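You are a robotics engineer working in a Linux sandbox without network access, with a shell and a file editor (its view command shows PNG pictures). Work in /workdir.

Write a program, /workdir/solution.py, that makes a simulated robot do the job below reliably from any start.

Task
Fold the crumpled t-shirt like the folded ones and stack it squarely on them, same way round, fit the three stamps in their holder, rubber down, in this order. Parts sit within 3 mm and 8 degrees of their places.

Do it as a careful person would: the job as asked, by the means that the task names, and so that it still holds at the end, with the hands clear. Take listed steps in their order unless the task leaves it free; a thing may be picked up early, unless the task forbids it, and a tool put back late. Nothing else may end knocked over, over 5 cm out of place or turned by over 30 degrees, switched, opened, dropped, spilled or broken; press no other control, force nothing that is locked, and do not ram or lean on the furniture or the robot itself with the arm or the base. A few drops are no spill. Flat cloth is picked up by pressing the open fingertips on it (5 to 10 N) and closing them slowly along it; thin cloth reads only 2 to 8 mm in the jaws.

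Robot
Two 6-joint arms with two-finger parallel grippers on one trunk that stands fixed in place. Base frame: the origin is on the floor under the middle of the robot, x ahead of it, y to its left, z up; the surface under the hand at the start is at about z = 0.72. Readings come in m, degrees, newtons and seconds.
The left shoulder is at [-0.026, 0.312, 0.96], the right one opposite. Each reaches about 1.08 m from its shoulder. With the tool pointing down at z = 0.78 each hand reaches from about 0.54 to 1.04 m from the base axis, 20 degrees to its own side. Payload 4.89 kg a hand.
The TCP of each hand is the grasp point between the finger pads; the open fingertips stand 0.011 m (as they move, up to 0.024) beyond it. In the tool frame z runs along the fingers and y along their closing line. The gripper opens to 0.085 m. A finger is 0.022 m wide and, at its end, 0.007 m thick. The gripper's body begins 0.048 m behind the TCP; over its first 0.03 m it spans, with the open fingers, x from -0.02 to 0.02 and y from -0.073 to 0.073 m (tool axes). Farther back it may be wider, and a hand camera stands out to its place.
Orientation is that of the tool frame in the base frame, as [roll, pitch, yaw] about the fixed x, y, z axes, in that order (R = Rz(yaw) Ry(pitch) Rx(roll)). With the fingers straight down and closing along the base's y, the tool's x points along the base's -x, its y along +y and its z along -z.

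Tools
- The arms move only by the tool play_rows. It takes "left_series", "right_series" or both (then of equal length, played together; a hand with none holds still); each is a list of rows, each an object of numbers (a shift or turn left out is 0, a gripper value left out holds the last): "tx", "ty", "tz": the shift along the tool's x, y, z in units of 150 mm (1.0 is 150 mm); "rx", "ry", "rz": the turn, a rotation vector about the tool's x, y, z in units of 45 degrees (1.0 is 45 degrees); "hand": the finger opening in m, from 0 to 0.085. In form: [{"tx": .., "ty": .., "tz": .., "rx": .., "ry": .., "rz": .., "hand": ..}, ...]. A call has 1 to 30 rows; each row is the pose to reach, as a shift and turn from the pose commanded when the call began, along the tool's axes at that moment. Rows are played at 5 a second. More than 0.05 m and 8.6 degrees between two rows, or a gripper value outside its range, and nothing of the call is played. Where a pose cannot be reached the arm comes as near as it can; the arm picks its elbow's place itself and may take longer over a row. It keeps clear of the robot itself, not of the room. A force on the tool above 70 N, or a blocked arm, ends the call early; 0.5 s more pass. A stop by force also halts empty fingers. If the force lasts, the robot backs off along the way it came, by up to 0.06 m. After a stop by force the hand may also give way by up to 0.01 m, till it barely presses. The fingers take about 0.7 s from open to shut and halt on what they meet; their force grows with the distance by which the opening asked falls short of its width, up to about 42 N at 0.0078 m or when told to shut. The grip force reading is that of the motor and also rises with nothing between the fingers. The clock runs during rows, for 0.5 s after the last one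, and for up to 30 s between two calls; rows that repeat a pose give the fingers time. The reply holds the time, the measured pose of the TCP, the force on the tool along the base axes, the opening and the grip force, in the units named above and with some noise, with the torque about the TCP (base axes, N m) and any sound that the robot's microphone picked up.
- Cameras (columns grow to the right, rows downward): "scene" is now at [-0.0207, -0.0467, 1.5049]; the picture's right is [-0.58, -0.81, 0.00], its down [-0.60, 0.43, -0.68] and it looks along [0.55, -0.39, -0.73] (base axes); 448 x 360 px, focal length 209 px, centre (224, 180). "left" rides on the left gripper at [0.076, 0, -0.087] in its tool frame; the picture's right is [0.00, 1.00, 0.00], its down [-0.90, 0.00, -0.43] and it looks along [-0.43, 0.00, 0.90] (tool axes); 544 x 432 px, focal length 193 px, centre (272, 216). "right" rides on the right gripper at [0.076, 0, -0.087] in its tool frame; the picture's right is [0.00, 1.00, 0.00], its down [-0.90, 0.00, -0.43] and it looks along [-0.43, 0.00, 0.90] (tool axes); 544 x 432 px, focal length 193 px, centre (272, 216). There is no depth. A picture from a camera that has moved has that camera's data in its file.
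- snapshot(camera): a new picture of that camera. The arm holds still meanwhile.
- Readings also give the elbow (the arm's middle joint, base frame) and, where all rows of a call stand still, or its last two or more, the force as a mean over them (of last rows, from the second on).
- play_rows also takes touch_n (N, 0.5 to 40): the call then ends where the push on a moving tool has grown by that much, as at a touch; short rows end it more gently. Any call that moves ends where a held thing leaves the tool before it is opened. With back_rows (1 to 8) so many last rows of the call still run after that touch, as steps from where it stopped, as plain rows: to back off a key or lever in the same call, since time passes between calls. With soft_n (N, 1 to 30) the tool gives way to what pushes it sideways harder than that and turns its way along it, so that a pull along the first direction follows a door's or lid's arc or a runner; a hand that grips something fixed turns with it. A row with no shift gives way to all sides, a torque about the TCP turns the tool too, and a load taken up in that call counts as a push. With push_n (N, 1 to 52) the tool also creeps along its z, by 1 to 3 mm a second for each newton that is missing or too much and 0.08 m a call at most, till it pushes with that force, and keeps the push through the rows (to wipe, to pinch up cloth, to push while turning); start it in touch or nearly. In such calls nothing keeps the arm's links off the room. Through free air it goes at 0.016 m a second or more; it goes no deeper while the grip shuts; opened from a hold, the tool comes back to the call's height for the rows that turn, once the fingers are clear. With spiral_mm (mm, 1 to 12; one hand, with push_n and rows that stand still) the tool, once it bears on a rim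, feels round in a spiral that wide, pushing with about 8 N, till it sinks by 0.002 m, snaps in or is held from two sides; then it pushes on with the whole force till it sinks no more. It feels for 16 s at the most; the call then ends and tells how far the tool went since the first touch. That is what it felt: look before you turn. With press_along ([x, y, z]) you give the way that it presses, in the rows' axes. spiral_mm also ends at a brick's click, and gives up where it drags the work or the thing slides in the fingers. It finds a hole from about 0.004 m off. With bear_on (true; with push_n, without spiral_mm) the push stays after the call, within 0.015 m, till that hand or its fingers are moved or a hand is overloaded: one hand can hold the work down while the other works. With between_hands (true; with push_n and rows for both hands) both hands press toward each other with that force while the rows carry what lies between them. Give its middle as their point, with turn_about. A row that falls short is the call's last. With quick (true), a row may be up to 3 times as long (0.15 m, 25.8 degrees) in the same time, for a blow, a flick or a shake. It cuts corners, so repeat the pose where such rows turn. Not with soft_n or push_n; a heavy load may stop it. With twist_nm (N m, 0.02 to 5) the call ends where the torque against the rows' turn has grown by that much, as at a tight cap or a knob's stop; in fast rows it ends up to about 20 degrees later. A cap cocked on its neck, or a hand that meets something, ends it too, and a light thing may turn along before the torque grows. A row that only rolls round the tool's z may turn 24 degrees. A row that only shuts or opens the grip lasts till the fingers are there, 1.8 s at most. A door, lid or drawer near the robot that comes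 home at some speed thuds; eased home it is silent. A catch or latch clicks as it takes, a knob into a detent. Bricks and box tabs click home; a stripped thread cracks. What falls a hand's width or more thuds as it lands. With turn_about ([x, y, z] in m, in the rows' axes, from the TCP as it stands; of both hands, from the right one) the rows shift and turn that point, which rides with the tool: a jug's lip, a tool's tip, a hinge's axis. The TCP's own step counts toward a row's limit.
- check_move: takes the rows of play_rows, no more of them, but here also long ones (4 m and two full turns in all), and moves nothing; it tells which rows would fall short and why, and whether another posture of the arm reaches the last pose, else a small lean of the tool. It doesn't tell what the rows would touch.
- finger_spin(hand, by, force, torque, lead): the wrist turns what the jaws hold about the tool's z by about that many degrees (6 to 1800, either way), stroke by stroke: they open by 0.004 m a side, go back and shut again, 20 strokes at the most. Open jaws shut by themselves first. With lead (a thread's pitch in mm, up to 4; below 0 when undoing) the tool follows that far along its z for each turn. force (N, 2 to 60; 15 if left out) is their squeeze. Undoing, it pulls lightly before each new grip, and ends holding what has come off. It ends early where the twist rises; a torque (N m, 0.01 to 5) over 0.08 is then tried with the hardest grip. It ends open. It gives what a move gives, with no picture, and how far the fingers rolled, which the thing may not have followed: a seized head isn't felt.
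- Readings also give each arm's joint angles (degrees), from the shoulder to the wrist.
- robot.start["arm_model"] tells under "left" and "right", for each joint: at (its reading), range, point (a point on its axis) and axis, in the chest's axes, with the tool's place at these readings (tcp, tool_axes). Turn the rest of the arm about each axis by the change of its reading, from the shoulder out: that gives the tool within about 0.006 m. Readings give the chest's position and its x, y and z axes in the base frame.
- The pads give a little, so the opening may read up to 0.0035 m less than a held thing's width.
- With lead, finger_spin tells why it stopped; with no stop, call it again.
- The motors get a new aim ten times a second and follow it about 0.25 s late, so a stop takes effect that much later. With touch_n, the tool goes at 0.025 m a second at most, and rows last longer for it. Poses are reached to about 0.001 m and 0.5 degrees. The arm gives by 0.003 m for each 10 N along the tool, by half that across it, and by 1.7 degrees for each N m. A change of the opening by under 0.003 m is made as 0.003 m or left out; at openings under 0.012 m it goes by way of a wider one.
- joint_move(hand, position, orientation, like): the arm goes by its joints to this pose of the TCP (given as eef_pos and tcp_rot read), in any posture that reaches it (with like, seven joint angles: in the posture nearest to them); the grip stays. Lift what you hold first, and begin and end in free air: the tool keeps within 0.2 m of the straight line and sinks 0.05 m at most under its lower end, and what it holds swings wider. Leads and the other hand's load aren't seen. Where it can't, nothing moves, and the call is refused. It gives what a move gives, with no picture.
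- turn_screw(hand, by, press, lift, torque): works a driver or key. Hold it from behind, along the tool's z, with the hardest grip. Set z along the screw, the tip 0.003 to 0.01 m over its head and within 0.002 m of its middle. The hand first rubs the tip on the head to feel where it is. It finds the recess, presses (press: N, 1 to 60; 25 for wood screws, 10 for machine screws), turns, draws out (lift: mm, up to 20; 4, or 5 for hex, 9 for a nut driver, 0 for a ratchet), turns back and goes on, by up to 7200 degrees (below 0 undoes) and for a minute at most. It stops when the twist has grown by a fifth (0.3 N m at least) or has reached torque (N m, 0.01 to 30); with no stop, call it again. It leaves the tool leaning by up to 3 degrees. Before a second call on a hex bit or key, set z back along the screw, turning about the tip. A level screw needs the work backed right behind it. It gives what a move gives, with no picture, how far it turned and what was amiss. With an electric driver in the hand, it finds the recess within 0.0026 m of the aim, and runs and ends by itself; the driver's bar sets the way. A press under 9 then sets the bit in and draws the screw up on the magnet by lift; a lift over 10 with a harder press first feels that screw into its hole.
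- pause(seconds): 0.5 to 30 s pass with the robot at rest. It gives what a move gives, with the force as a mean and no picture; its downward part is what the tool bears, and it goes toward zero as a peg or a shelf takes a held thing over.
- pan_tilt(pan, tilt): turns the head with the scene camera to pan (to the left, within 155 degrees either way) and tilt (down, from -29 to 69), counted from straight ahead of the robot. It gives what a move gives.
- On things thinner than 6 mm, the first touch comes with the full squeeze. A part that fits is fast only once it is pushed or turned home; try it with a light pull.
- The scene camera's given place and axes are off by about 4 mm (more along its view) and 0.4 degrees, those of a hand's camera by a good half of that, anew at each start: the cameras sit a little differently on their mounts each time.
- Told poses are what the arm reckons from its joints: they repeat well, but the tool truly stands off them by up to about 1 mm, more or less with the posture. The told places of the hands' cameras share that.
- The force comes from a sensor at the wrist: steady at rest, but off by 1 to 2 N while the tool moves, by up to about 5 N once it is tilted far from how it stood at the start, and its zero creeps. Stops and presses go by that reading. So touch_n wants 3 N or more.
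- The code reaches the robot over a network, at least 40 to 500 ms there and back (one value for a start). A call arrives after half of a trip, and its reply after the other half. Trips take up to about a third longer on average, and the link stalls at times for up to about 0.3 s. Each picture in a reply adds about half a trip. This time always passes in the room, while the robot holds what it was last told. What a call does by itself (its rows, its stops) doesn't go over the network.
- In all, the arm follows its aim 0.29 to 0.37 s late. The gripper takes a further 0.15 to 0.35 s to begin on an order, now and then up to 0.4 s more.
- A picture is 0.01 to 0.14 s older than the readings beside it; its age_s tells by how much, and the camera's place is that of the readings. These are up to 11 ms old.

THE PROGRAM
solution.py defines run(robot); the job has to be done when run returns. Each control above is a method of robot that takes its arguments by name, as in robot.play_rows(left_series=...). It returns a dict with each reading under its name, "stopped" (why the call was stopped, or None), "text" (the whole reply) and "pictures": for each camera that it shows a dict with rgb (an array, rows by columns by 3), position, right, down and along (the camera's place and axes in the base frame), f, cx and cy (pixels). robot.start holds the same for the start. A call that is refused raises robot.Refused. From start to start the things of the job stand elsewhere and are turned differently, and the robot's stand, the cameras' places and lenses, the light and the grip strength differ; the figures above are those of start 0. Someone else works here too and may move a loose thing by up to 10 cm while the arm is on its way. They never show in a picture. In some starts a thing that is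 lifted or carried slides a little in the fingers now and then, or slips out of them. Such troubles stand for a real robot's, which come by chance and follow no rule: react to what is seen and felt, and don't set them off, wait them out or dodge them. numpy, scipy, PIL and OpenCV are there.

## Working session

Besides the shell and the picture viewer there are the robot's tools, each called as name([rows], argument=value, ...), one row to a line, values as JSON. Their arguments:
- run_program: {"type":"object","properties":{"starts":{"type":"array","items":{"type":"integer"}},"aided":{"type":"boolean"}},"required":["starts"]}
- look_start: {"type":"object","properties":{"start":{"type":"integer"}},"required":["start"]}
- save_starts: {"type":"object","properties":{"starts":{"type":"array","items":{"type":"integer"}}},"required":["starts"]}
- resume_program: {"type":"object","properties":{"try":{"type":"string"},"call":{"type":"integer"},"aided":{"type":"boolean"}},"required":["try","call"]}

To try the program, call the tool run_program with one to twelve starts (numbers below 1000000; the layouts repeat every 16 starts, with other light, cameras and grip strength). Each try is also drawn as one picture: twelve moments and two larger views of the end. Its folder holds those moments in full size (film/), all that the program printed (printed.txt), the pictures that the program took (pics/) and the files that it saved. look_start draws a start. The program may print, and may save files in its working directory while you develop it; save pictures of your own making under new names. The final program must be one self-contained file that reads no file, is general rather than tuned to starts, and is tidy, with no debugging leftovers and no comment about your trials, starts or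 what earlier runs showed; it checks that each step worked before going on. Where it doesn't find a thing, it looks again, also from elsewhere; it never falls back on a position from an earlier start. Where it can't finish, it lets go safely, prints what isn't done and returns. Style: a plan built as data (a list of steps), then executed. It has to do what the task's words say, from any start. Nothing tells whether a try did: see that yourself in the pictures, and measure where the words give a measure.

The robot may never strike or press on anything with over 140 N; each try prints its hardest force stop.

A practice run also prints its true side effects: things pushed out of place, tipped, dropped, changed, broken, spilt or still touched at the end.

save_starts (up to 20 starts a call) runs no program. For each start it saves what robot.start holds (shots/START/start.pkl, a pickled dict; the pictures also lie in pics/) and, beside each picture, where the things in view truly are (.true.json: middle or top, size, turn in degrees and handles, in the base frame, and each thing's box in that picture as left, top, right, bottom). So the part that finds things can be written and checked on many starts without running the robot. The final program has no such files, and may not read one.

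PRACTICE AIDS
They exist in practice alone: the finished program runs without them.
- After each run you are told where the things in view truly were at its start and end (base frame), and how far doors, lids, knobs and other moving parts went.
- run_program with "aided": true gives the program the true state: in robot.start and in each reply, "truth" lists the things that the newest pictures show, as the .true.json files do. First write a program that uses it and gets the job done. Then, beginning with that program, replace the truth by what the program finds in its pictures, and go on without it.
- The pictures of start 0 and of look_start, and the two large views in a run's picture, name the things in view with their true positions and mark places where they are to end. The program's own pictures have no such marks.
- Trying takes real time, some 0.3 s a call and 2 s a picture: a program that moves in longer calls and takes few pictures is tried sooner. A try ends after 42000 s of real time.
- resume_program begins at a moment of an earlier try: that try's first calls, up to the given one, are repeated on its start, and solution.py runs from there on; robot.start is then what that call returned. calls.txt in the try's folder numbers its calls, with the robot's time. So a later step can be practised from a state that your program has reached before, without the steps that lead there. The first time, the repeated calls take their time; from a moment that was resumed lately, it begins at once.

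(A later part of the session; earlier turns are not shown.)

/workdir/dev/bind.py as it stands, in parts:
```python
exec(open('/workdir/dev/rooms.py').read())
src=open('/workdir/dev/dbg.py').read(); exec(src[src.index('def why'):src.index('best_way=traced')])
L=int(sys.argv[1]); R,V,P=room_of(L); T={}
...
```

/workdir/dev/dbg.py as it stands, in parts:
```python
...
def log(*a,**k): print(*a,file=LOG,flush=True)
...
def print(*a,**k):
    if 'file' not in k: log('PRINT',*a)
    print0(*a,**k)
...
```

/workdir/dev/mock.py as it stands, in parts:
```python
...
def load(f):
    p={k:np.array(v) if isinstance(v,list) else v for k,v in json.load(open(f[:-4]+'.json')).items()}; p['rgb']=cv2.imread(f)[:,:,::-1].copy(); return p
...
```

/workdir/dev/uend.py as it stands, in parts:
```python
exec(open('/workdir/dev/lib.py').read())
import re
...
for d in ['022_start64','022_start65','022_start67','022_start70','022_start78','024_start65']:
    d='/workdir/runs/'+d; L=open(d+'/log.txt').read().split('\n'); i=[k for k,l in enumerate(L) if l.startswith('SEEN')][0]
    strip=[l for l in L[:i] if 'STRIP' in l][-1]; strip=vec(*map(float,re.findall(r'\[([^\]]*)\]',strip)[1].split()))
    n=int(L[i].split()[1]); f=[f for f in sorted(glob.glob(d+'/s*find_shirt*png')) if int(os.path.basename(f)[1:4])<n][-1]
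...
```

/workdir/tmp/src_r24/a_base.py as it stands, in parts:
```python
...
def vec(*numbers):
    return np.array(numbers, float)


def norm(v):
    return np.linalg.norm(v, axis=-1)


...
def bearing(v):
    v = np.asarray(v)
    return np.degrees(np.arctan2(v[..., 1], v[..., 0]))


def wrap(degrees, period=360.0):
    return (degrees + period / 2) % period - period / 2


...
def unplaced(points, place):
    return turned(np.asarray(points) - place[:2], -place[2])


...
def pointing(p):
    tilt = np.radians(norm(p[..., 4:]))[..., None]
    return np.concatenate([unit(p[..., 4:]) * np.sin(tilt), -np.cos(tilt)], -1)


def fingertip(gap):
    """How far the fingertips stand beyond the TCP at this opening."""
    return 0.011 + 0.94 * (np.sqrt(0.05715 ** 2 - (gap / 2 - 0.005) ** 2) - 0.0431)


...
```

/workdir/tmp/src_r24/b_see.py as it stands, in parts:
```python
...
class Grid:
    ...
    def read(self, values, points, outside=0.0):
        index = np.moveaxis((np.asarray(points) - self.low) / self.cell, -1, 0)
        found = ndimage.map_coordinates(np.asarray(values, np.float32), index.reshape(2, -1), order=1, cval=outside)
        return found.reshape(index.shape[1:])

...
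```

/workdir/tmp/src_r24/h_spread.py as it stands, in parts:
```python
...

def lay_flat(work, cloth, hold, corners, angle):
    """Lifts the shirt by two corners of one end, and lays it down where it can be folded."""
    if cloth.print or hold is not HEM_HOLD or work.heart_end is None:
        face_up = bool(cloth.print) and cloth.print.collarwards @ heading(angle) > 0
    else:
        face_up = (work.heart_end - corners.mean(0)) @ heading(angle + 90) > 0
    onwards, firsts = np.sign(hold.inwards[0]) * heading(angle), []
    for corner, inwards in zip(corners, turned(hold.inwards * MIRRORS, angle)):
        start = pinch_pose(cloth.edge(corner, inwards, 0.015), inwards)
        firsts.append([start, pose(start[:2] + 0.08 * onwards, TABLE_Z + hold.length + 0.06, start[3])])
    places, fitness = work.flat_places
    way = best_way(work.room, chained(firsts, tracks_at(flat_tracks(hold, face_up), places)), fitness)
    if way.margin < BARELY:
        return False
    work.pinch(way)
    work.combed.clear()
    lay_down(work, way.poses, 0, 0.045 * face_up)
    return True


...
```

```bash
cd /workdir; cat > dev/layerr.py <<'E'
exec(open('/workdir/dev/lib.py').read())
import re
for d in sorted(glob.glob('/workdir/runs/02[012]_*'))+sorted(glob.glob('/workdir/runs/02[6-9]_*')+glob.glob('/workdir/runs/03*_*')):
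    if not os.path.exists(d+'/log.txt'): continue
    L=open(d+'/log.txt').read().split('\n'); tgt=None; out=[]
    for l in L:
        if 'lay_flat best_way' in l:
            D=eval(l[l.index('{'):l.index('}')+1]); E=[vec(*v[1]) for v in D.values()]
            tips=[e[:2]+fingertip(0)*pointing(e)[:2] for e in E]; cand=(np.mean(tips,0),bearing(tips[0]-tips[1]),norm(tips[0]-tips[1]))
        if 'pinch' in l and 'push_' in l: tgt=cand if 'cand' in dir() else None; cand=None
        if 'best_way' in l and 'lay_flat' not in l: cand=None
        if "find ['BODY']" in l and tgt is not None:
            pl=vec(*map(float,re.findall(r'\[([^\]]*)\]',l)[1].split())); sh=float(l.split(']')[1].split()[0])
            e=unplaced(tgt[0],pl); out.append('(%.0f %.0f %.0f s%.2f)'%((-.395-e[0])*1000,-e[1]*1000,wrap(pl[2]-tgt[1]-90,180),sh)); tgt=None
    print(d[-11:],*out)
E
python dev/layerr.py; for s in 70 78; do echo == $s; grep "PRINT\|STOP.*limit\|snap.*find_shirt\|best_way\|places_to_fold \[\|spread_shirt folding" runs/022_start$s/log.txt | cut -c1-150 | head -70; done
```

```text
020_start48 (-4 -10 3 s1.00)
020_start50 (19 -4 1 s1.00)
020_start53 (-13 -7 1 s0.99)
020_start54 (-6 10 -5 s1.00)
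020_start57 (7 2 0 s1.00)
020_start62 (-325 7 0 s1.00) (9 -5 -2 s1.00) (6 -4 -3 s1.00)
021_start38 (-19 4 -3 s1.00)
021_start46 (101 -2 -3 s0.94) (3 2 -4 s0.98) (5 6 -3 s1.00) (6 2 -0 s1.00)
021_start51 (-7 20 0 s1.00)
021_start55 (2 4 -0 s1.00)
021_start56 (-4 -5 -3 s1.00)
021_start63 (-11 -0 -5 s0.99) (6 1 3 s1.00) (8 4 -1 s1.00)
022_start64 (3 2 -1 s1.00)
022_start65 (9 4 0 s1.00)
022_start67 (5 4 1 s1.00)
022_start70 (-3 -2 -1 s1.00)
022_start73 (-5 -2 -2 s0.96) (16 -6 4 s1.00) (13 -0 1 s0.99)
022_start78 (11 -2 -1 s1.00)
== 70
  # survey places_to_fold [  0.599   0.136 120.   ] [-0.014 -0.023] cpu 36.1
  # make_room places_to_fold [  0.478   0.066 170.   ] [ 0.001 -0.009] cpu 32.4
  # stamp_way best_way 0.073 ltall@2.8:73,lnear@5.0:209 {'left': ([0.68, 0.27, 0.76, 41.77], [0.52, 0.58, 0.76, 44.94, 0.0, 0.0])} cpu 0.1
PRINT make room to fold: the stamp does not go down into its place
  # make_room places_to_fold [  0.462   0.066 170.   ] [ 0.    -0.012] cpu 28.4
  # stamp_way best_way 0.067 ltall@2.5:70,lnear@5.0:112 {'left': ([0.54, 0.17, 0.76, -61.23], [0.43, 0.57, 0.76, -45.04, 0.0, 0.0])} cpu 0.1
  # make_room places_to_fold [  0.462   0.066 170.   ] [ 0.    -0.012] cpu 36.7
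95 snap right find_shirt-look 0.21 0.838
  # draw_out best_way 0.048 rfar@3.0:48,rself@6.0:146 {'right': ([0.79, -0.26, 0.75, 34.05], [0.61, 0.16, 0.76, 30.0, 10.0, -17.32])} cpu 1.1
104 snap left find_shirt-look 0.38 0.77
  # broadside_way best_way 0.022 rfar@1.0:22,lfar@7.0:39 {'left': ([0.63, 0.13, 0.75, 18.88], [0.99, 0.06, 0.75, -30.0, 32.62, -12.69]), 'right': ([0.
115 snap right find_shirt-look 0.92 0.74
  # lay_flat best_way 0.030 lfar@6.0:30,ltall@5.8:35 {'left': ([0.71, 0.11, 0.75, -119.56], [0.87, 0.12, 0.75, -100.0, -5.16, 0.01]), 'right': ([0.58,
124 snap left find_shirt-look 0.95 0.749
  # spread_shirt folding_margins 0.011 cpu 2.9
  # by_combing best_way 0.102 ltall@1.0:102,lself@0.0:189 {'left': ([0.55, 0.13, 0.75, -24.64], [0.63, 0.29, 0.75, -24.64, 6.25, 13.63])} cpu 0.1
128 snap left find_shirt-look 0.99 0.738
  # spread_shirt folding_margins 0.011 cpu 2.1
  # first_with_room best_way 0.022 rfar@2.0:22,apart@1.0:35 {'left': ([0.53, -0.16, 0.75, -11.5], [0.58, 0.09, 0.76, -11.5, -5.98, -29.4]), 'right': (
136 snap left find_shirt-look 0.77 0.74
  # first_with_room best_way -0.088 apart@1.0:-88,lfar@1.0:25 {'right': ([0.62, 0.26, 0.75, -10.76], [0.56, 0.01, 0.75, -10.76, 37.6, 29.47]), 'left':
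  # first_with_room best_way 0.102 ltall@0.0:117,lself@3.0:152 {'left': ([0.62, 0.26, 0.75, -10.76], [0.57, 0.01, 0.76, -10.76, 5.6, 29.47])} cpu 0.1
144 snap left find_shirt-look 0.55 0.747
  # first_with_room best_way 0.007 lfar@0.0:28,apart@0.0:39 {'right': ([0.84, -0.07, 0.75, 77.26], [0.51, -0.0, 0.76, 78.22, 15.98, 2.67]), 'left': ([
152 snap left find_shirt-look 0.3 0.758
  # turn_over best_way 0.104 lnear@5.0:104,lself@1.5:113 {'left': ([0.52, 0.07, 0.75, -105.04], [0.38, 0.24, 0.8, -43.4, -13.74, -14.53])} cpu 0.0
  # pat_down best_way 0.058 lself@15.0:58,lnear@19.0:74 {'left': ([0.37, 0.23, 0.85, 46.6], [0.37, 0.23, 0.85, 46.6, 0.0, 0.0])} cpu 0.2
  # turn_over best_way 0.113 lfar@2.0:113,lself@1.5:116 {'left': ([0.4, 0.2, 0.79, -64.75], [0.53, 0.07, 0.76, -105.04, 19.31, -5.19])} cpu 0.1
  # turn_over best_way 0.104 lnear@5.0:104,lself@1.2:113 {'left': ([0.45, 0.09, 0.75, -102.37], [0.38, 0.24, 0.8, -43.4, -13.74, -14.53])} cpu 0.1
  # pat_down best_way 0.058 lself@15.0:58,lnear@19.0:74 {'left': ([0.37, 0.23, 0.85, 46.6], [0.37, 0.23, 0.85, 46.6, 0.0, 0.0])} cpu 0.1
PRINT All steps are done.
== 78
  # survey places_to_fold [   0.253   -0.08  -140.   ] [-0.006 -0.018] cpu 47.2
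  # make_room places_to_fold [   0.27     0.198 -170.   ] [ 0.006 -0.   ] cpu 40.8
  # stamp_way best_way 0.082 ltall@1.8:82,lfar@3.0:182 {'left': ([0.53, 0.34, 0.76, -26.23], [0.72, 0.76, 0.76, -0.26, 0.0, 0.0])} cpu 0.2
  # make_room places_to_fold [   0.27     0.198 -170.   ] [ 0.006 -0.   ] cpu 49.5
56 snap left find_shirt-look 0.21 0.838
  # draw_out best_way 0.055 lfar@2.0:55,lself@2.0:85 {'left': ([0.39, 0.0, 0.75, -1.29], [0.51, 0.4, 0.76, -20.0, -6.84, -18.79])} cpu 0.9
65 snap left find_shirt-look 0.39 0.77
  # broadside_way best_way 0.035 lnear@7.0:35,rtall@4.5:40 {'right': ([0.43, -0.01, 0.75, 4.07], [0.34, -0.04, 0.76, 10.0, 0.0, 0.0]), 'left': ([0.5, 
76 snap left find_shirt-look 0.69 0.761
  # lay_flat best_way 0.029 rtall@0.0:30,rfar@6.0:32 {'right': ([0.55, 0.08, 0.75, 99.51], [0.68, 0.15, 0.75, 110.0, -2.06, -12.63]), 'left': ([0.52, 
85 snap left find_shirt-look 0.93 0.755
  # spread_shirt folding_margins 0.018 cpu 1.4
  # first_with_room best_way 0.019 rself@4.0:19,apart@4.0:44 {'right': ([0.44, -0.0, 0.75, 19.09], [0.37, 0.19, 0.76, 19.09, 9.81, -28.35]), 'left': (
93 snap left find_shirt-look 0.72 0.755
  # first_with_room best_way 0.014 rself@0.0:20,apart@1.0:32 {'right': ([0.31, 0.32, 0.75, 19.43], [0.35, 0.18, 0.76, 19.43, -25.98, 28.29]), 'left': 
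101 snap left find_shirt-look 0.54 0.753
  # first_with_room best_way 0.031 lnear@3.8:31,apart@0.0:36 {'right': ([0.65, 0.2, 0.75, 109.89], [0.34, 0.09, 0.76, 110.85, 12.02, 10.86]), 'left': 
109 snap left find_shirt-look 0.28 0.759
  # turn_over best_way 0.043 lroll@2.0:49,lself@0.0:62 {'left': ([0.31, 0.15, 0.75, -67.81], [0.4, 0.58, 0.79, -86.71, -51.97, -1.15])} cpu 0.3
  # pat_down best_way 0.019 lnear@7.0:19,lself@1.0:67 {'left': ([0.37, 0.58, 0.85, 3.29], [0.37, 0.58, 0.85, 3.29, 0.0, 0.0])} cpu 0.1
  # turn_over best_way 0.048 lroll@0.0:48,lnear@0.0:72 {'left': ([0.37, 0.56, 0.79, -93.8], [0.32, 0.15, 0.76, -67.81, -13.48, 7.55])} cpu 0.1
  # turn_over best_way 0.029 lself@0.0:47,lroll@2.0:49 {'left': ([0.29, 0.14, 0.75, -60.91], [0.4, 0.58, 0.79, -86.71, -51.97, -1.15])} cpu 0.2
  # pat_down best_way 0.019 lnear@7.0:19,lself@1.0:67 {'left': ([0.37, 0.58, 0.85, 3.29], [0.37, 0.58, 0.85, 3.29, 0.0, 0.0])} cpu 0.1
PRINT All steps are done.
```

```bash
cd /workdir; grep -h "grip_stamp\|set_down\|carry\|went since\|PRINT" runs/022_start70/log.txt | head -22 | cut -c1-190; echo;  grep -h "grip_stamp\|set_down\|carry\|went since" runs/022_start73/log.txt | head -9 | cut -c1-190; python - <<'E'
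import json,glob
for f in sorted(glob.glob(f'/workdir/runs/022_start70/true0[3-9]*.json'))[::3]:
    t=json.load(open(f)); print(f[-8:],{k:(v['centre'],v.get('yaw')) for k,v in t.items() if 'stamp' in k})
E
```

```text
47 grip_stamp left=8 right=8 real 8 t 140.1  l [0.6857, 0.2725, 0.8027] F[0.2, 0.3, 0.9] g0.0585/0.1 r [0.02, -0.77, 1.1997] F[-0.4, 0.6, -0.1] g0.0852/0.1
48 snap left move_stamp-grip_stamp 0.21 0.838
49 grip_stamp left=3 real 5 t 142.3  l [0.6845, 0.2727, 0.7798] F[0.4, 0.4, 0.1] g0.0585/0.1
50 grip_stamp left=5 touch=7 real 6 t 144.3  l [0.685, 0.2726, 0.7574] F[0.6, -0.1, 0.1] g0.0585/0.2
51 grip_stamp left=1 real 5 t 146.0  l [0.685, 0.2726, 0.7574] F[0.2, 0.3, 0.4] g0.044/29.0
52 carry left=12 real 14 t 149.5  l [0.5228, 0.5793, 0.77] F[0.3, -0.1, -0.2] g0.0444/29.9
53 set_down left=8 touch=5 real 7 t 151.3 STOP 5 (left hand): touch l [0.5238, 0.5792, 0.7653] F[0.5, -0.2, 0.5] g0.0444/29.8
54 set_down left=2 push_=12 spira=7 real 78 t 168.9  l [0.5231, 0.5753, 0.7637] F[-2.4, 0.4, 8.6] g0.044/29.0
      ['the left tool went since the first touch: [-0.0005, -0.0038, -0.0014]']
PRINT make room to fold: the stamp does not go down into its place
86 grip_stamp left=11 right=11 real 11 t 255.6  l [0.5368, 0.1678, 0.8002] F[0.2, 0.1, 0.2] g0.07/0.1 r [0.0199, -0.7701, 1.2007] F[-0.3, 0.8, 0.1] g0.0852/0.0
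87 snap left move_stamp-grip_stamp 0.21 0.838
88 grip_stamp left=3 real 5 t 257.8  l [0.5354, 0.1686, 0.7778] F[0.4, -0.4, 0.2] g0.07/0.0
89 grip_stamp left=5 touch=7 real 7 t 259.9  l [0.536, 0.1673, 0.7562] F[0.1, 0.1, 0.0] g0.07/0.2
90 grip_stamp left=1 real 6 t 261.7  l [0.5359, 0.1673, 0.7564] F[-0.1, 0.2, 0.5] g0.0559/30.0
91 carry left=15 real 17 t 265.7  l [0.4301, 0.5732, 0.7665] F[0.2, -0.3, 0.2] g0.0559/30.2
92 set_down left=7 touch=5 real 8 t 267.7 STOP 5 (left hand): touch l [0.4287, 0.5722, 0.7583] F[0.8, 0.0, 0.4] g0.0559/29.9
100 carry right=11 real 89 t 327.5  r [0.8485, -0.2761, 1.3187] F[-1.0, 0.3, -0.7] g0.0041/10.4
109 carry left=7 right=7 real 62 t 360.4  l [0.6383, 0.1169, 1.1332] F[0.2, -0.5, 0.1] g0.0036/29.5 r [0.8376, -0.2035, 1.1329] F[-0.7, 0.9, -0.5] g0.0024/33.9
111 carry left=7 right=7 real 58 t 366.2  l [0.7271, 0.2129, 1.0937] F[-0.8, -0.9, -0.4] g0.0036/30.0 r [0.4982, -0.1848, 1.0923] F[0.1, 2.2, -0.2] g0.0024/34.2
120 carry left=14 right=14 real 108 t 393.7  l [0.4319, 0.1979, 1.1936] F[0.1, 0.0, -0.4] g0.0032/34.3 r [0.3859, -0.049, 1.1926] F[0.1, 0.8, -0.2] g0.0036/33.4
161 carry left=15 real 116 t 517.0  l [0.2585, 0.112, 0.9959] F[0.4, -0.2, -0.3] g0.0041/33.8

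47 grip_stamp left=10 right=10 real 9 t 120.1  l [0.4246, 0.5178, 0.8026] F[0.1, -0.2, 0.1] g0.0585/0.0 r [0.0196, -0.7702, 1.1997] F[-0.1, 0.5, 0.2] g0.0853/0.1
48 snap left move_stamp-grip_stamp 0.21 0.838
49 grip_stamp left=3 real 4 t 121.6  l [0.4252, 0.5177, 0.78] F[0.0, -0.1, 0.4] g0.0585/0.0
50 grip_stamp left=5 touch=7 real 5 t 123.3  l [0.4241, 0.5188, 0.7573] F[0.3, -0.1, -0.3] g0.0585/0.0
51 grip_stamp left=1 real 5 t 124.8  l [0.424, 0.5189, 0.7574] F[0.0, 0.4, 0.2] g0.0439/33.3
52 carry left=16 real 16 t 128.7  l [0.6043, 0.908, 0.7711] F[0.1, -0.5, -0.1] g0.0439/33.4
53 set_down left=8 touch=5 real 9 t 130.6 STOP 7 (left hand): touch l [0.6047, 0.9086, 0.7616] F[0.1, -0.9, 1.0] g0.0439/33.5
54 set_down left=2 push_=12 spira=7 real 72 t 147.9  l [0.6109, 0.907, 0.7615] F[-1.0, 2.1, 7.5] g0.0439/32.6
      ['the left tool went since the first touch: [0.0063, -0.0015, -0.0001]']
030.json {'square stamp': ([0.684, 0.273, 0.736], -48.0), 'round stamp': ([0.445, 0.363, 0.736], -51.0), 'oblong stamp': ([0.535, 0.168, 0.736], -61.0)}
036.json {'square stamp': ([0.684, 0.273, 0.736], -48.0), 'round stamp': ([0.445, 0.363, 0.736], -51.0), 'oblong stamp': ([0.535, 0.168, 0.736], -61.0)}
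042.json {'square stamp': ([0.684, 0.273, 0.736], -48.0), 'round stamp': ([0.445, 0.363, 0.736], -51.0), 'oblong stamp': ([0.535, 0.168, 0.736], -61.0)}
048.json {'square stamp': ([0.684, 0.273, 0.736], -48.0), 'round stamp': ([0.445, 0.363, 0.736], -51.0), 'oblong stamp': ([0.535, 0.168, 0.736], -61.0)}
061.json {'square stamp': ([0.524, 0.576, 0.736], -44.0), 'round stamp': ([0.445, 0.363, 0.736], -51.0), 'oblong stamp': ([0.535, 0.168, 0.736], -61.0)}
067.json {'square stamp': ([0.524, 0.576, 0.736], -44.0), 'round stamp': ([0.445, 0.363, 0.736], -51.0), 'oblong stamp': ([0.535, 0.168, 0.736], -61.0)}
073.json {'square stamp': ([0.524, 0.576, 0.736], -44.0), 'round stamp': ([0.445, 0.363, 0.736], -51.0), 'oblong stamp': ([0.535, 0.168, 0.736], -61.0)}
079.json {'square stamp': ([0.524, 0.576, 0.736], -44.0), 'round stamp': ([0.445, 0.363, 0.736], -51.0), 'oblong stamp': ([0.535, 0.168, 0.736], -61.0)}
085.json {'square stamp': ([0.524, 0.576, 0.736], -44.0), 'round stamp': ([0.445, 0.363, 0.736], -51.0), 'oblong stamp': ([0.535, 0.168, 0.736], -61.0)}
098.json {'square stamp': ([0.524, 0.576, 0.736], -44.0), 'round stamp': ([0.445, 0.363, 0.736], -51.0), 'oblong stamp': ([0.428, 0.573, 0.736], -45.0)}
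```

```bash
cd /workdir; cat src/c_parts.py; python - <<'E'
import json,glob,os
import numpy as np
# did anything other than a stamp ever jump between pictures?
for d in sorted(glob.glob('/workdir/runs/0*_start*')):
    prev={}
    for f in sorted(glob.glob(d+'/true*.json')):
        t=json.load(open(f))
        for k,v in t.items():
            if k in prev and 'stamp' not in k and k!='blue t-shirt' and np.linalg.norm(np.subtract(v['centre'],prev[k]['centre']))>.004: print(d[-11:],f[-8:],k,prev[k]['centre'],v['centre'])
        prev=t
    
print(set(t))
E
grep -l "no longer lies\|not where it was" runs/*/log.txt
```

```text
# ---------------------------------------------------------------- the stamps and their holder
# The holder's own x runs across it. A stamp's own x lies the same way when it sits in its pocket.

def rectangle(length, width):
    return resampled(np.array([(1, 1), (-1, 1), (-1, -1), (1, -1)]) * (length / 2, width / 2), 0.002)


def circle(width):
    return resampled(heading(np.arange(0, 360, 5)) * width / 2, 0.002)


Stamp = namedtuple("Stamp", "name mark shape widths symmetry pocket")
STAMPS = (Stamp("square", View.red, rectangle(0.044, 0.044), {0: 0.044, 90: 0.044}, 90, vec(0, 0.075)),
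          Stamp("round", View.yellow, circle(0.048), dict.fromkeys(range(0, 180, 15), 0.048), 15, vec(0, -0.005)),
          Stamp("oblong", View.green, rectangle(0.056, 0.03), {0: 0.03, 90: 0.056}, 180, vec(0, -0.08)))
STAMP_HEIGHT = 0.032
HOLDER_SIZE = vec(0.0755, 0.2235)
RIM_Z, POCKET_Z = 0.733, 0.7255


def aligned(shape, grid, mask, place, reaches=(0.015, 0.01, 0.006, 0.004, 0.003, 0.002, 0.002)):
    """The shape moved onto the mask's outline: its place, its scale and the share of it that fits."""
    own, own_normals = shape
    outline, outline_normals = grid.outline(mask, 0.001)
    tree = cKDTree(np.hstack([outline, 0.004 * outline_normals]))
    place, scale = np.array(place, float), 1.0
    for reach in reaches:
        arms, normals = turned(own * scale, place[2]), turned(own_normals, place[2])
        distance, index = tree.query(np.hstack([place[:2] + arms, 0.004 * normals]))
        weights = np.maximum(1 - (distance / reach) ** 2, 0)
        misses = np.sum((outline[index] - place[:2] - arms) * normals, -1)
        slopes = np.column_stack([normals, np.sum(turned(arms, 90) * normals, -1), np.sum(arms * normals, -1)])
        weighted = slopes.T * weights
        step = np.linalg.solve(weighted @ slopes + np.diag([0.1, 0.1, 1e-3, 2e-3]), weighted @ misses)
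        place += vec(*step[:2], np.degrees(step[2]))
        scale *= 1 + step[3]
    return place, scale, np.mean(distance < 0.002)


def holder_in(view, near):
    """The holder's place, either way round."""
    grid = view.grid
    pieces = blobs(grid, grid.opened(view.orange(), 0.002), 0.002)
    if pieces:
        core = min(pieces, key=lambda piece: norm(grid.points[piece] - near).min())
        table = np.median(view.red_blue[grid.ring(core, 0.015, 0.04) & view.seen])
        tinted = view.seen & (view.red_blue > 0.6 * table + 0.4 * np.median(view.red_blue[core]))
        mask = max(blobs(grid, grid.opened(tinted, 0.002)), key=lambda piece: (piece & core).sum())
        guesses = [box_round(grid.points[part]) for part in (mask, core)]
        place, scale, share = max((aligned(rectangle(*HOLDER_SIZE), grid, mask, guess) for guess in guesses),
                                  key=lambda fit: fit[2])
        if share > 0.6 and abs(scale - 1) < 0.05:
            return place
    raise Setback("the holder is not in view")


def pockets_matched(view, place):
    """The holder's place, turned the way round in which the pockets' rims lie on edges in the picture."""
    shades = cv2.GaussianBlur(view.light, (0, 0), 2.0)
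    edges = np.hypot(*np.gradient(shades))
    rims = np.vstack([stamp.shape[0] + 0.001 * stamp.shape[1] + stamp.pocket for stamp in STAMPS])
    return max((place, place + (0, 0, 180)), key=lambda way: np.sqrt(view.grid.read(edges, placed(rims, way))).mean())


def marks_in(view, stamp):
    """The places where the stamp's mark shows on wood."""
    grid, wood = view.grid, view.wooden() & ~view.red() & ~view.orange()
    marks = blobs(grid, grid.opened(stamp.mark(view), 0.001), 0.00004)[:20]
    return [grid.points[mark].mean(0) for mark in marks
            if grid.area(mark) < 0.0012 and wood[grid.ring(mark, 0.003, 0.007)].mean() > 0.6]


def mark_near(view, stamp, near, within):
    for mark in marks_in(view, stamp):
        if norm(mark - near) < within:
            return mark
    raise Setback(f"the {stamp.name} stamp is not where it was seen")


def stamp_in(view, stamp, near):
    """The stamp's place, from the outline of its top."""
    grid, middle = view.grid, mark_near(view, stamp, near, 0.04)
    distance, mark = norm(grid.points - middle), stamp.mark(view)
    wood = (distance < 0.019) & ~grid.grown(mark, 0.002) & view.wooden()
    top = view.seen & (view.red_blue > np.median(view.red_blue[wood]) - 0.22)
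    top &= view.red_green < np.median(view.red_green[wood]) + 0.13
    top = ndimage.binary_fill_holes(top | grid.grown(mark & (distance < 0.018), 0.001) | (distance < 0.01))
    top = min(blobs(grid, grid.opened(top & (distance < 0.042), 0.003)), key=lambda piece: distance[piece].min())
    fits = [aligned(stamp.shape, grid, top, (*middle, angle)) for angle in range(0, stamp.symmetry, 30)]
    place, scale, share = max(fits, key=lambda fit: fit[2])
    if share < 0.5 or abs(scale - 1) > 0.12:
        raise Setback(f"the {stamp.name} stamp's outline is unclear")
    return place
/012_start0 050.json short divider [0.88, -0.985, 0.751] [0.88, -0.925, 0.751]
/012_start1 050.json short divider [0.83, -0.175, 0.751] [0.83, -0.235, 0.751]
/012_start1 055.json short divider [0.83, -0.235, 0.751] [0.83, -0.175, 0.751]
012_start10 077.json short divider [0.78, -0.185, 0.751] [0.78, -0.125, 0.751]
012_start10 080.json short divider [0.78, -0.125, 0.751] [0.78, -0.185, 0.751]
012_start10 094.json short divider [0.78, -0.185, 0.751] [0.78, -0.125, 0.751]
012_start13 048.json short divider [0.83, -0.135, 0.751] [0.83, -0.075, 0.751]
/012_start6 038.json short divider [1.241, 0.003, 0.751] [1.283, -0.039, 0.751]
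/012_start6 135.json short divider [1.283, -0.039, 0.751] [1.241, 0.003, 0.751]
/012_start6 178.json short divider [1.241, 0.003, 0.751] [1.283, -0.039, 0.751]
/014_start1 041.json short divider [0.83, -0.175, 0.751] [0.83, -0.235, 0.751]
/014_start1 050.json short divider [0.83, -0.235, 0.751] [0.83, -0.175, 0.751]
/014_start1 074.json short divider [0.83, -0.175, 0.751] [0.83, -0.235, 0.751]
/014_start1 079.json short divider [0.83, -0.235, 0.751] [0.83, -0.175, 0.751]
/014_start1 083.json short divider [0.83, -0.175, 0.751] [0.83, -0.235, 0.751]
014_start10 041.json gift crate leaflet [0.591, -0.28, 0.853] [0.595, -0.284, 0.853]
014_start10 071.json short divider [0.78, -0.185, 0.751] [0.78, -0.125, 0.751]
014_start10 073.json short divider [0.78, -0.125, 0.751] [0.78, -0.185, 0.751]
014_start13 030.json short divider [0.83, -0.135, 0.751] [0.83, -0.075, 0.751]
014_start13 050.json short divider [0.83, -0.075, 0.751] [0.83, -0.135, 0.751]
014_start13 063.json short divider [0.83, -0.135, 0.751] [0.83, -0.075, 0.751]
014_start13 079.json short divider [0.83, -0.075, 0.751] [0.83, -0.135, 0.751]
014_start13 081.json short divider [0.83, -0.135, 0.751] [0.83, -0.075, 0.751]
/014_start6 059.json short divider [1.283, -0.039, 0.751] [1.241, 0.003, 0.751]
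/014_start6 076.json short divider [1.241, 0.003, 0.751] [1.283, -0.039, 0.751]
/014_start6 109.json short divider [1.283, -0.039, 0.751] [1.241, 0.003, 0.751]
/015_start1 050.json short divider [0.83, -0.175, 0.751] [0.83, -0.235, 0.751]
/015_start1 064.json short divider [0.83, -0.235, 0.751] [0.83, -0.175, 0.751]
015_start10 030.json short divider [0.78, -0.185, 0.751] [0.78, -0.125, 0.751]
015_start10 038.json short divider [0.78, -0.125, 0.751] [0.78, -0.185, 0.751]
015_start10 038.json folded blue t-shirt [0.283, 0.653, 0.751] [0.281, 0.666, 0.751]
015_start10 047.json short divider [0.78, -0.185, 0.751] [0.78, -0.125, 0.751]
015_start10 050.json short divider [0.78, -0.125, 0.751] [0.78, -0.185, 0.751]
015_start10 071.json short divider [0.78, -0.185, 0.751] [0.78, -0.125, 0.751]
015_start13 027.json short divider [0.83, -0.135, 0.751] [0.83, -0.075, 0.751]
015_start13 030.json short divider [0.83, -0.075, 0.751] [0.83, -0.135, 0.751]
/015_start9 030.json short divider [0.83, -0.075, 0.751] [0.83, -0.135, 0.751]
/015_start9 063.json short divider [0.83, -0.135, 0.751] [0.83, -0.075, 0.751]
/015_start9 066.json gift crate leaflet [0.644, -0.23, 0.853] [0.577, 0.01, 0.879]
/015_start9 074.json gift crate leaflet [0.577, 0.01, 0.879] [0.627, -0.002, 0.853]
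/015_start9 082.json gift crate leaflet [0.627, -0.002, 0.853] [0.627, -0.007, 0.853]
/015_start9 091.json gift crate leaflet [0.627, -0.007, 0.853] [0.589, -0.005, 0.853]
/015_start9 102.json gift crate leaflet [0.589, -0.005, 0.853] [0.512, -0.023, 0.853]
018_start11 038.json short divider [0.88, -0.285, 0.751] [0.88, -0.225, 0.751]
018_start11 050.json short divider [0.88, -0.225, 0.751] [0.88, -0.285, 0.751]
018_start11 067.json short divider [0.88, -0.285, 0.751] [0.88, -0.225, 0.751]
018_start11 070.json short divider [0.88, -0.225, 0.751] [0.88, -0.285, 0.751]
018_start12 038.json short divider [0.88, -0.185, 0.751] [0.88, -0.125, 0.751]
018_start12 041.json short divider [0.88, -0.125, 0.751] [0.88, -0.185, 0.751]
018_start12 055.json short divider [0.88, -0.185, 0.751] [0.88, -0.125, 0.751]
018_start12 071.json short divider [0.88, -0.125, 0.751] [0.88, -0.185, 0.751]
018_start13 030.json short divider [0.83, -0.135, 0.751] [0.83, -0.075, 0.751]
018_start13 041.json short divider [0.83, -0.075, 0.751] [0.83, -0.135, 0.751]
018_start13 058.json short divider [0.83, -0.135, 0.751] [0.83, -0.075, 0.751]
018_start13 092.json short divider [0.83, -0.075, 0.751] [0.83, -0.135, 0.751]
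/018_start9 030.json short divider [0.83, -0.075, 0.751] [0.83, -0.135, 0.751]
/018_start9 047.json short divider [0.83, -0.135, 0.751] [0.83, -0.075, 0.751]
/018_start9 050.json short divider [0.83, -0.075, 0.751] [0.83, -0.135, 0.751]
020_start48 027.json short divider [0.88, -0.925, 0.751] [0.88, -0.985, 0.751]
020_start50 051.json short divider [0.88, -0.125, 0.751] [0.88, -0.185, 0.751]
020_start50 063.json short divider [0.88, -0.185, 0.751] [0.88, -0.125, 0.751]
020_start50 079.json short divider [0.88, -0.125, 0.751] [0.88, -0.185, 0.751]
020_start50 083.json short divider [0.88, -0.185, 0.751] [0.88, -0.125, 0.751]
020_start54 109.json short divider [1.283, -0.039, 0.751] [1.241, 0.003, 0.751]
020_start54 125.json short divider [1.241, 0.003, 0.751] [1.283, -0.039, 0.751]
020_start54 129.json short divider [1.283, -0.039, 0.751] [1.241, 0.003, 0.751]
020_start54 140.json short divider [1.241, 0.003, 0.751] [1.283, -0.039, 0.751]
020_start54 146.json short divider [1.283, -0.039, 0.751] [1.241, 0.003, 0.751]
020_start54 157.json short divider [1.241, 0.003, 0.751] [1.283, -0.039, 0.751]
020_start54 163.json short divider [1.283, -0.039, 0.751] [1.241, 0.003, 0.751]
020_start54 174.json short divider [1.241, 0.003, 0.751] [1.283, -0.039, 0.751]
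020_start54 180.json short divider [1.283, -0.039, 0.751] [1.241, 0.003, 0.751]
020_start54 191.json short divider [1.241, 0.003, 0.751] [1.283, -0.039, 0.751]
020_start57 082.json short divider [0.83, -0.135, 0.751] [0.83, -0.075, 0.751]
020_start62 059.json short divider [0.83, -0.175, 0.751] [0.83, -0.235, 0.751]
020_start62 068.json short divider [0.83, -0.235, 0.751] [0.83, -0.175, 0.751]
020_start62 079.json short divider [0.83, -0.175, 0.751] [0.83, -0.235, 0.751]
020_start62 099.json short divider [0.83, -0.235, 0.751] [0.83, -0.175, 0.751]
020_start62 119.json short divider [0.83, -0.175, 0.751] [0.83, -0.235, 0.751]
020_start62 125.json short divider [0.83, -0.235, 0.751] [0.83, -0.175, 0.751]
020_start62 128.json short divider [0.83, -0.175, 0.751] [0.83, -0.235, 0.751]
020_start62 148.json short divider [0.83, -0.235, 0.751] [0.83, -0.175, 0.751]
020_start62 165.json short divider [0.83, -0.175, 0.751] [0.83, -0.235, 0.751]
020_start62 171.json short divider [0.83, -0.235, 0.751] [0.83, -0.175, 0.751]
020_start62 175.json short divider [0.83, -0.175, 0.751] [0.83, -0.235, 0.751]
020_start62 182.json short divider [0.83, -0.235, 0.751] [0.83, -0.175, 0.751]
020_start62 192.json short divider [0.83, -0.175, 0.751] [0.83, -0.235, 0.751]
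020_start62 195.json short divider [0.83, -0.235, 0.751] [0.83, -0.175, 0.751]
021_start38 112.json short divider [1.241, 0.003, 0.751] [1.283, -0.039, 0.751]
021_start38 149.json short divider [1.283, -0.039, 0.751] [1.241, 0.003, 0.751]
021_start46 076.json short divider [0.83, -0.235, 0.751] [0.83, -0.175, 0.751]
021_start46 079.json short divider [0.83, -0.175, 0.751] [0.83, -0.235, 0.751]
021_start46 090.json short divider [0.83, -0.235, 0.751] [0.83, -0.175, 0.751]
021_start46 107.json short divider [0.83, -0.175, 0.751] [0.83, -0.235, 0.751]
021_start46 121.json short divider [0.83, -0.235, 0.751] [0.83, -0.175, 0.751]
021_start46 133.json short divider [0.83, -0.175, 0.751] [0.83, -0.235, 0.751]
021_start46 141.json short divider [0.83, -0.235, 0.751] [0.83, -0.175, 0.751]
021_start56 071.json short divider [0.88, -0.285, 0.751] [0.88, -0.225, 0.751]
021_start63 100.json short divider [0.83, -0.175, 0.751] [0.83, -0.235, 0.751]
021_start63 135.json short divider [0.83, -0.235, 0.751] [0.83, -0.175, 0.751]
021_start63 138.json short divider [0.83, -0.175, 0.751] [0.83, -0.235, 0.751]
022_start65 041.json short divider [0.83, -0.235, 0.751] [0.83, -0.175, 0.751]
022_start65 050.json short divider [0.83, -0.175, 0.751] [0.83, -0.235, 0.751]
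022_start65 055.json short divider [0.83, -0.235, 0.751] [0.83, -0.175, 0.751]
022_start70 115.json short divider [1.241, 0.003, 0.751] [1.283, -0.039, 0.751]
022_start70 131.json short divider [1.283, -0.039, 0.751] [1.241, 0.003, 0.751]
022_start70 147.json short divider [1.241, 0.003, 0.751] [1.283, -0.039, 0.751]
022_start73 123.json short divider [0.83, -0.135, 0.751] [0.83, -0.075, 0.751]
022_start73 126.json short divider [0.83, -0.075, 0.751] [0.83, -0.135, 0.751]
022_start73 190.json folded blue t-shirt [0.333, 0.703, 0.751] [0.335, 0.709, 0.751]
022_start73 223.json short divider [0.83, -0.135, 0.751] [0.83, -0.075, 0.751]
022_start73 234.json short divider [0.83, -0.075, 0.751] [0.83, -0.135, 0.751]
022_start78 076.json short divider [0.83, -0.235, 0.751] [0.83, -0.175, 0.751]
{'round stamp', 'blue t-shirt', 'short divider', 'folded blue t-shirt', 'square stamp', 'gift crate', 'oblong stamp', 'red towel'}
runs/011_start13/log.txt
runs/020_start54/log.txt
runs/021_start63/log.txt
runs/022_start73/log.txt
```

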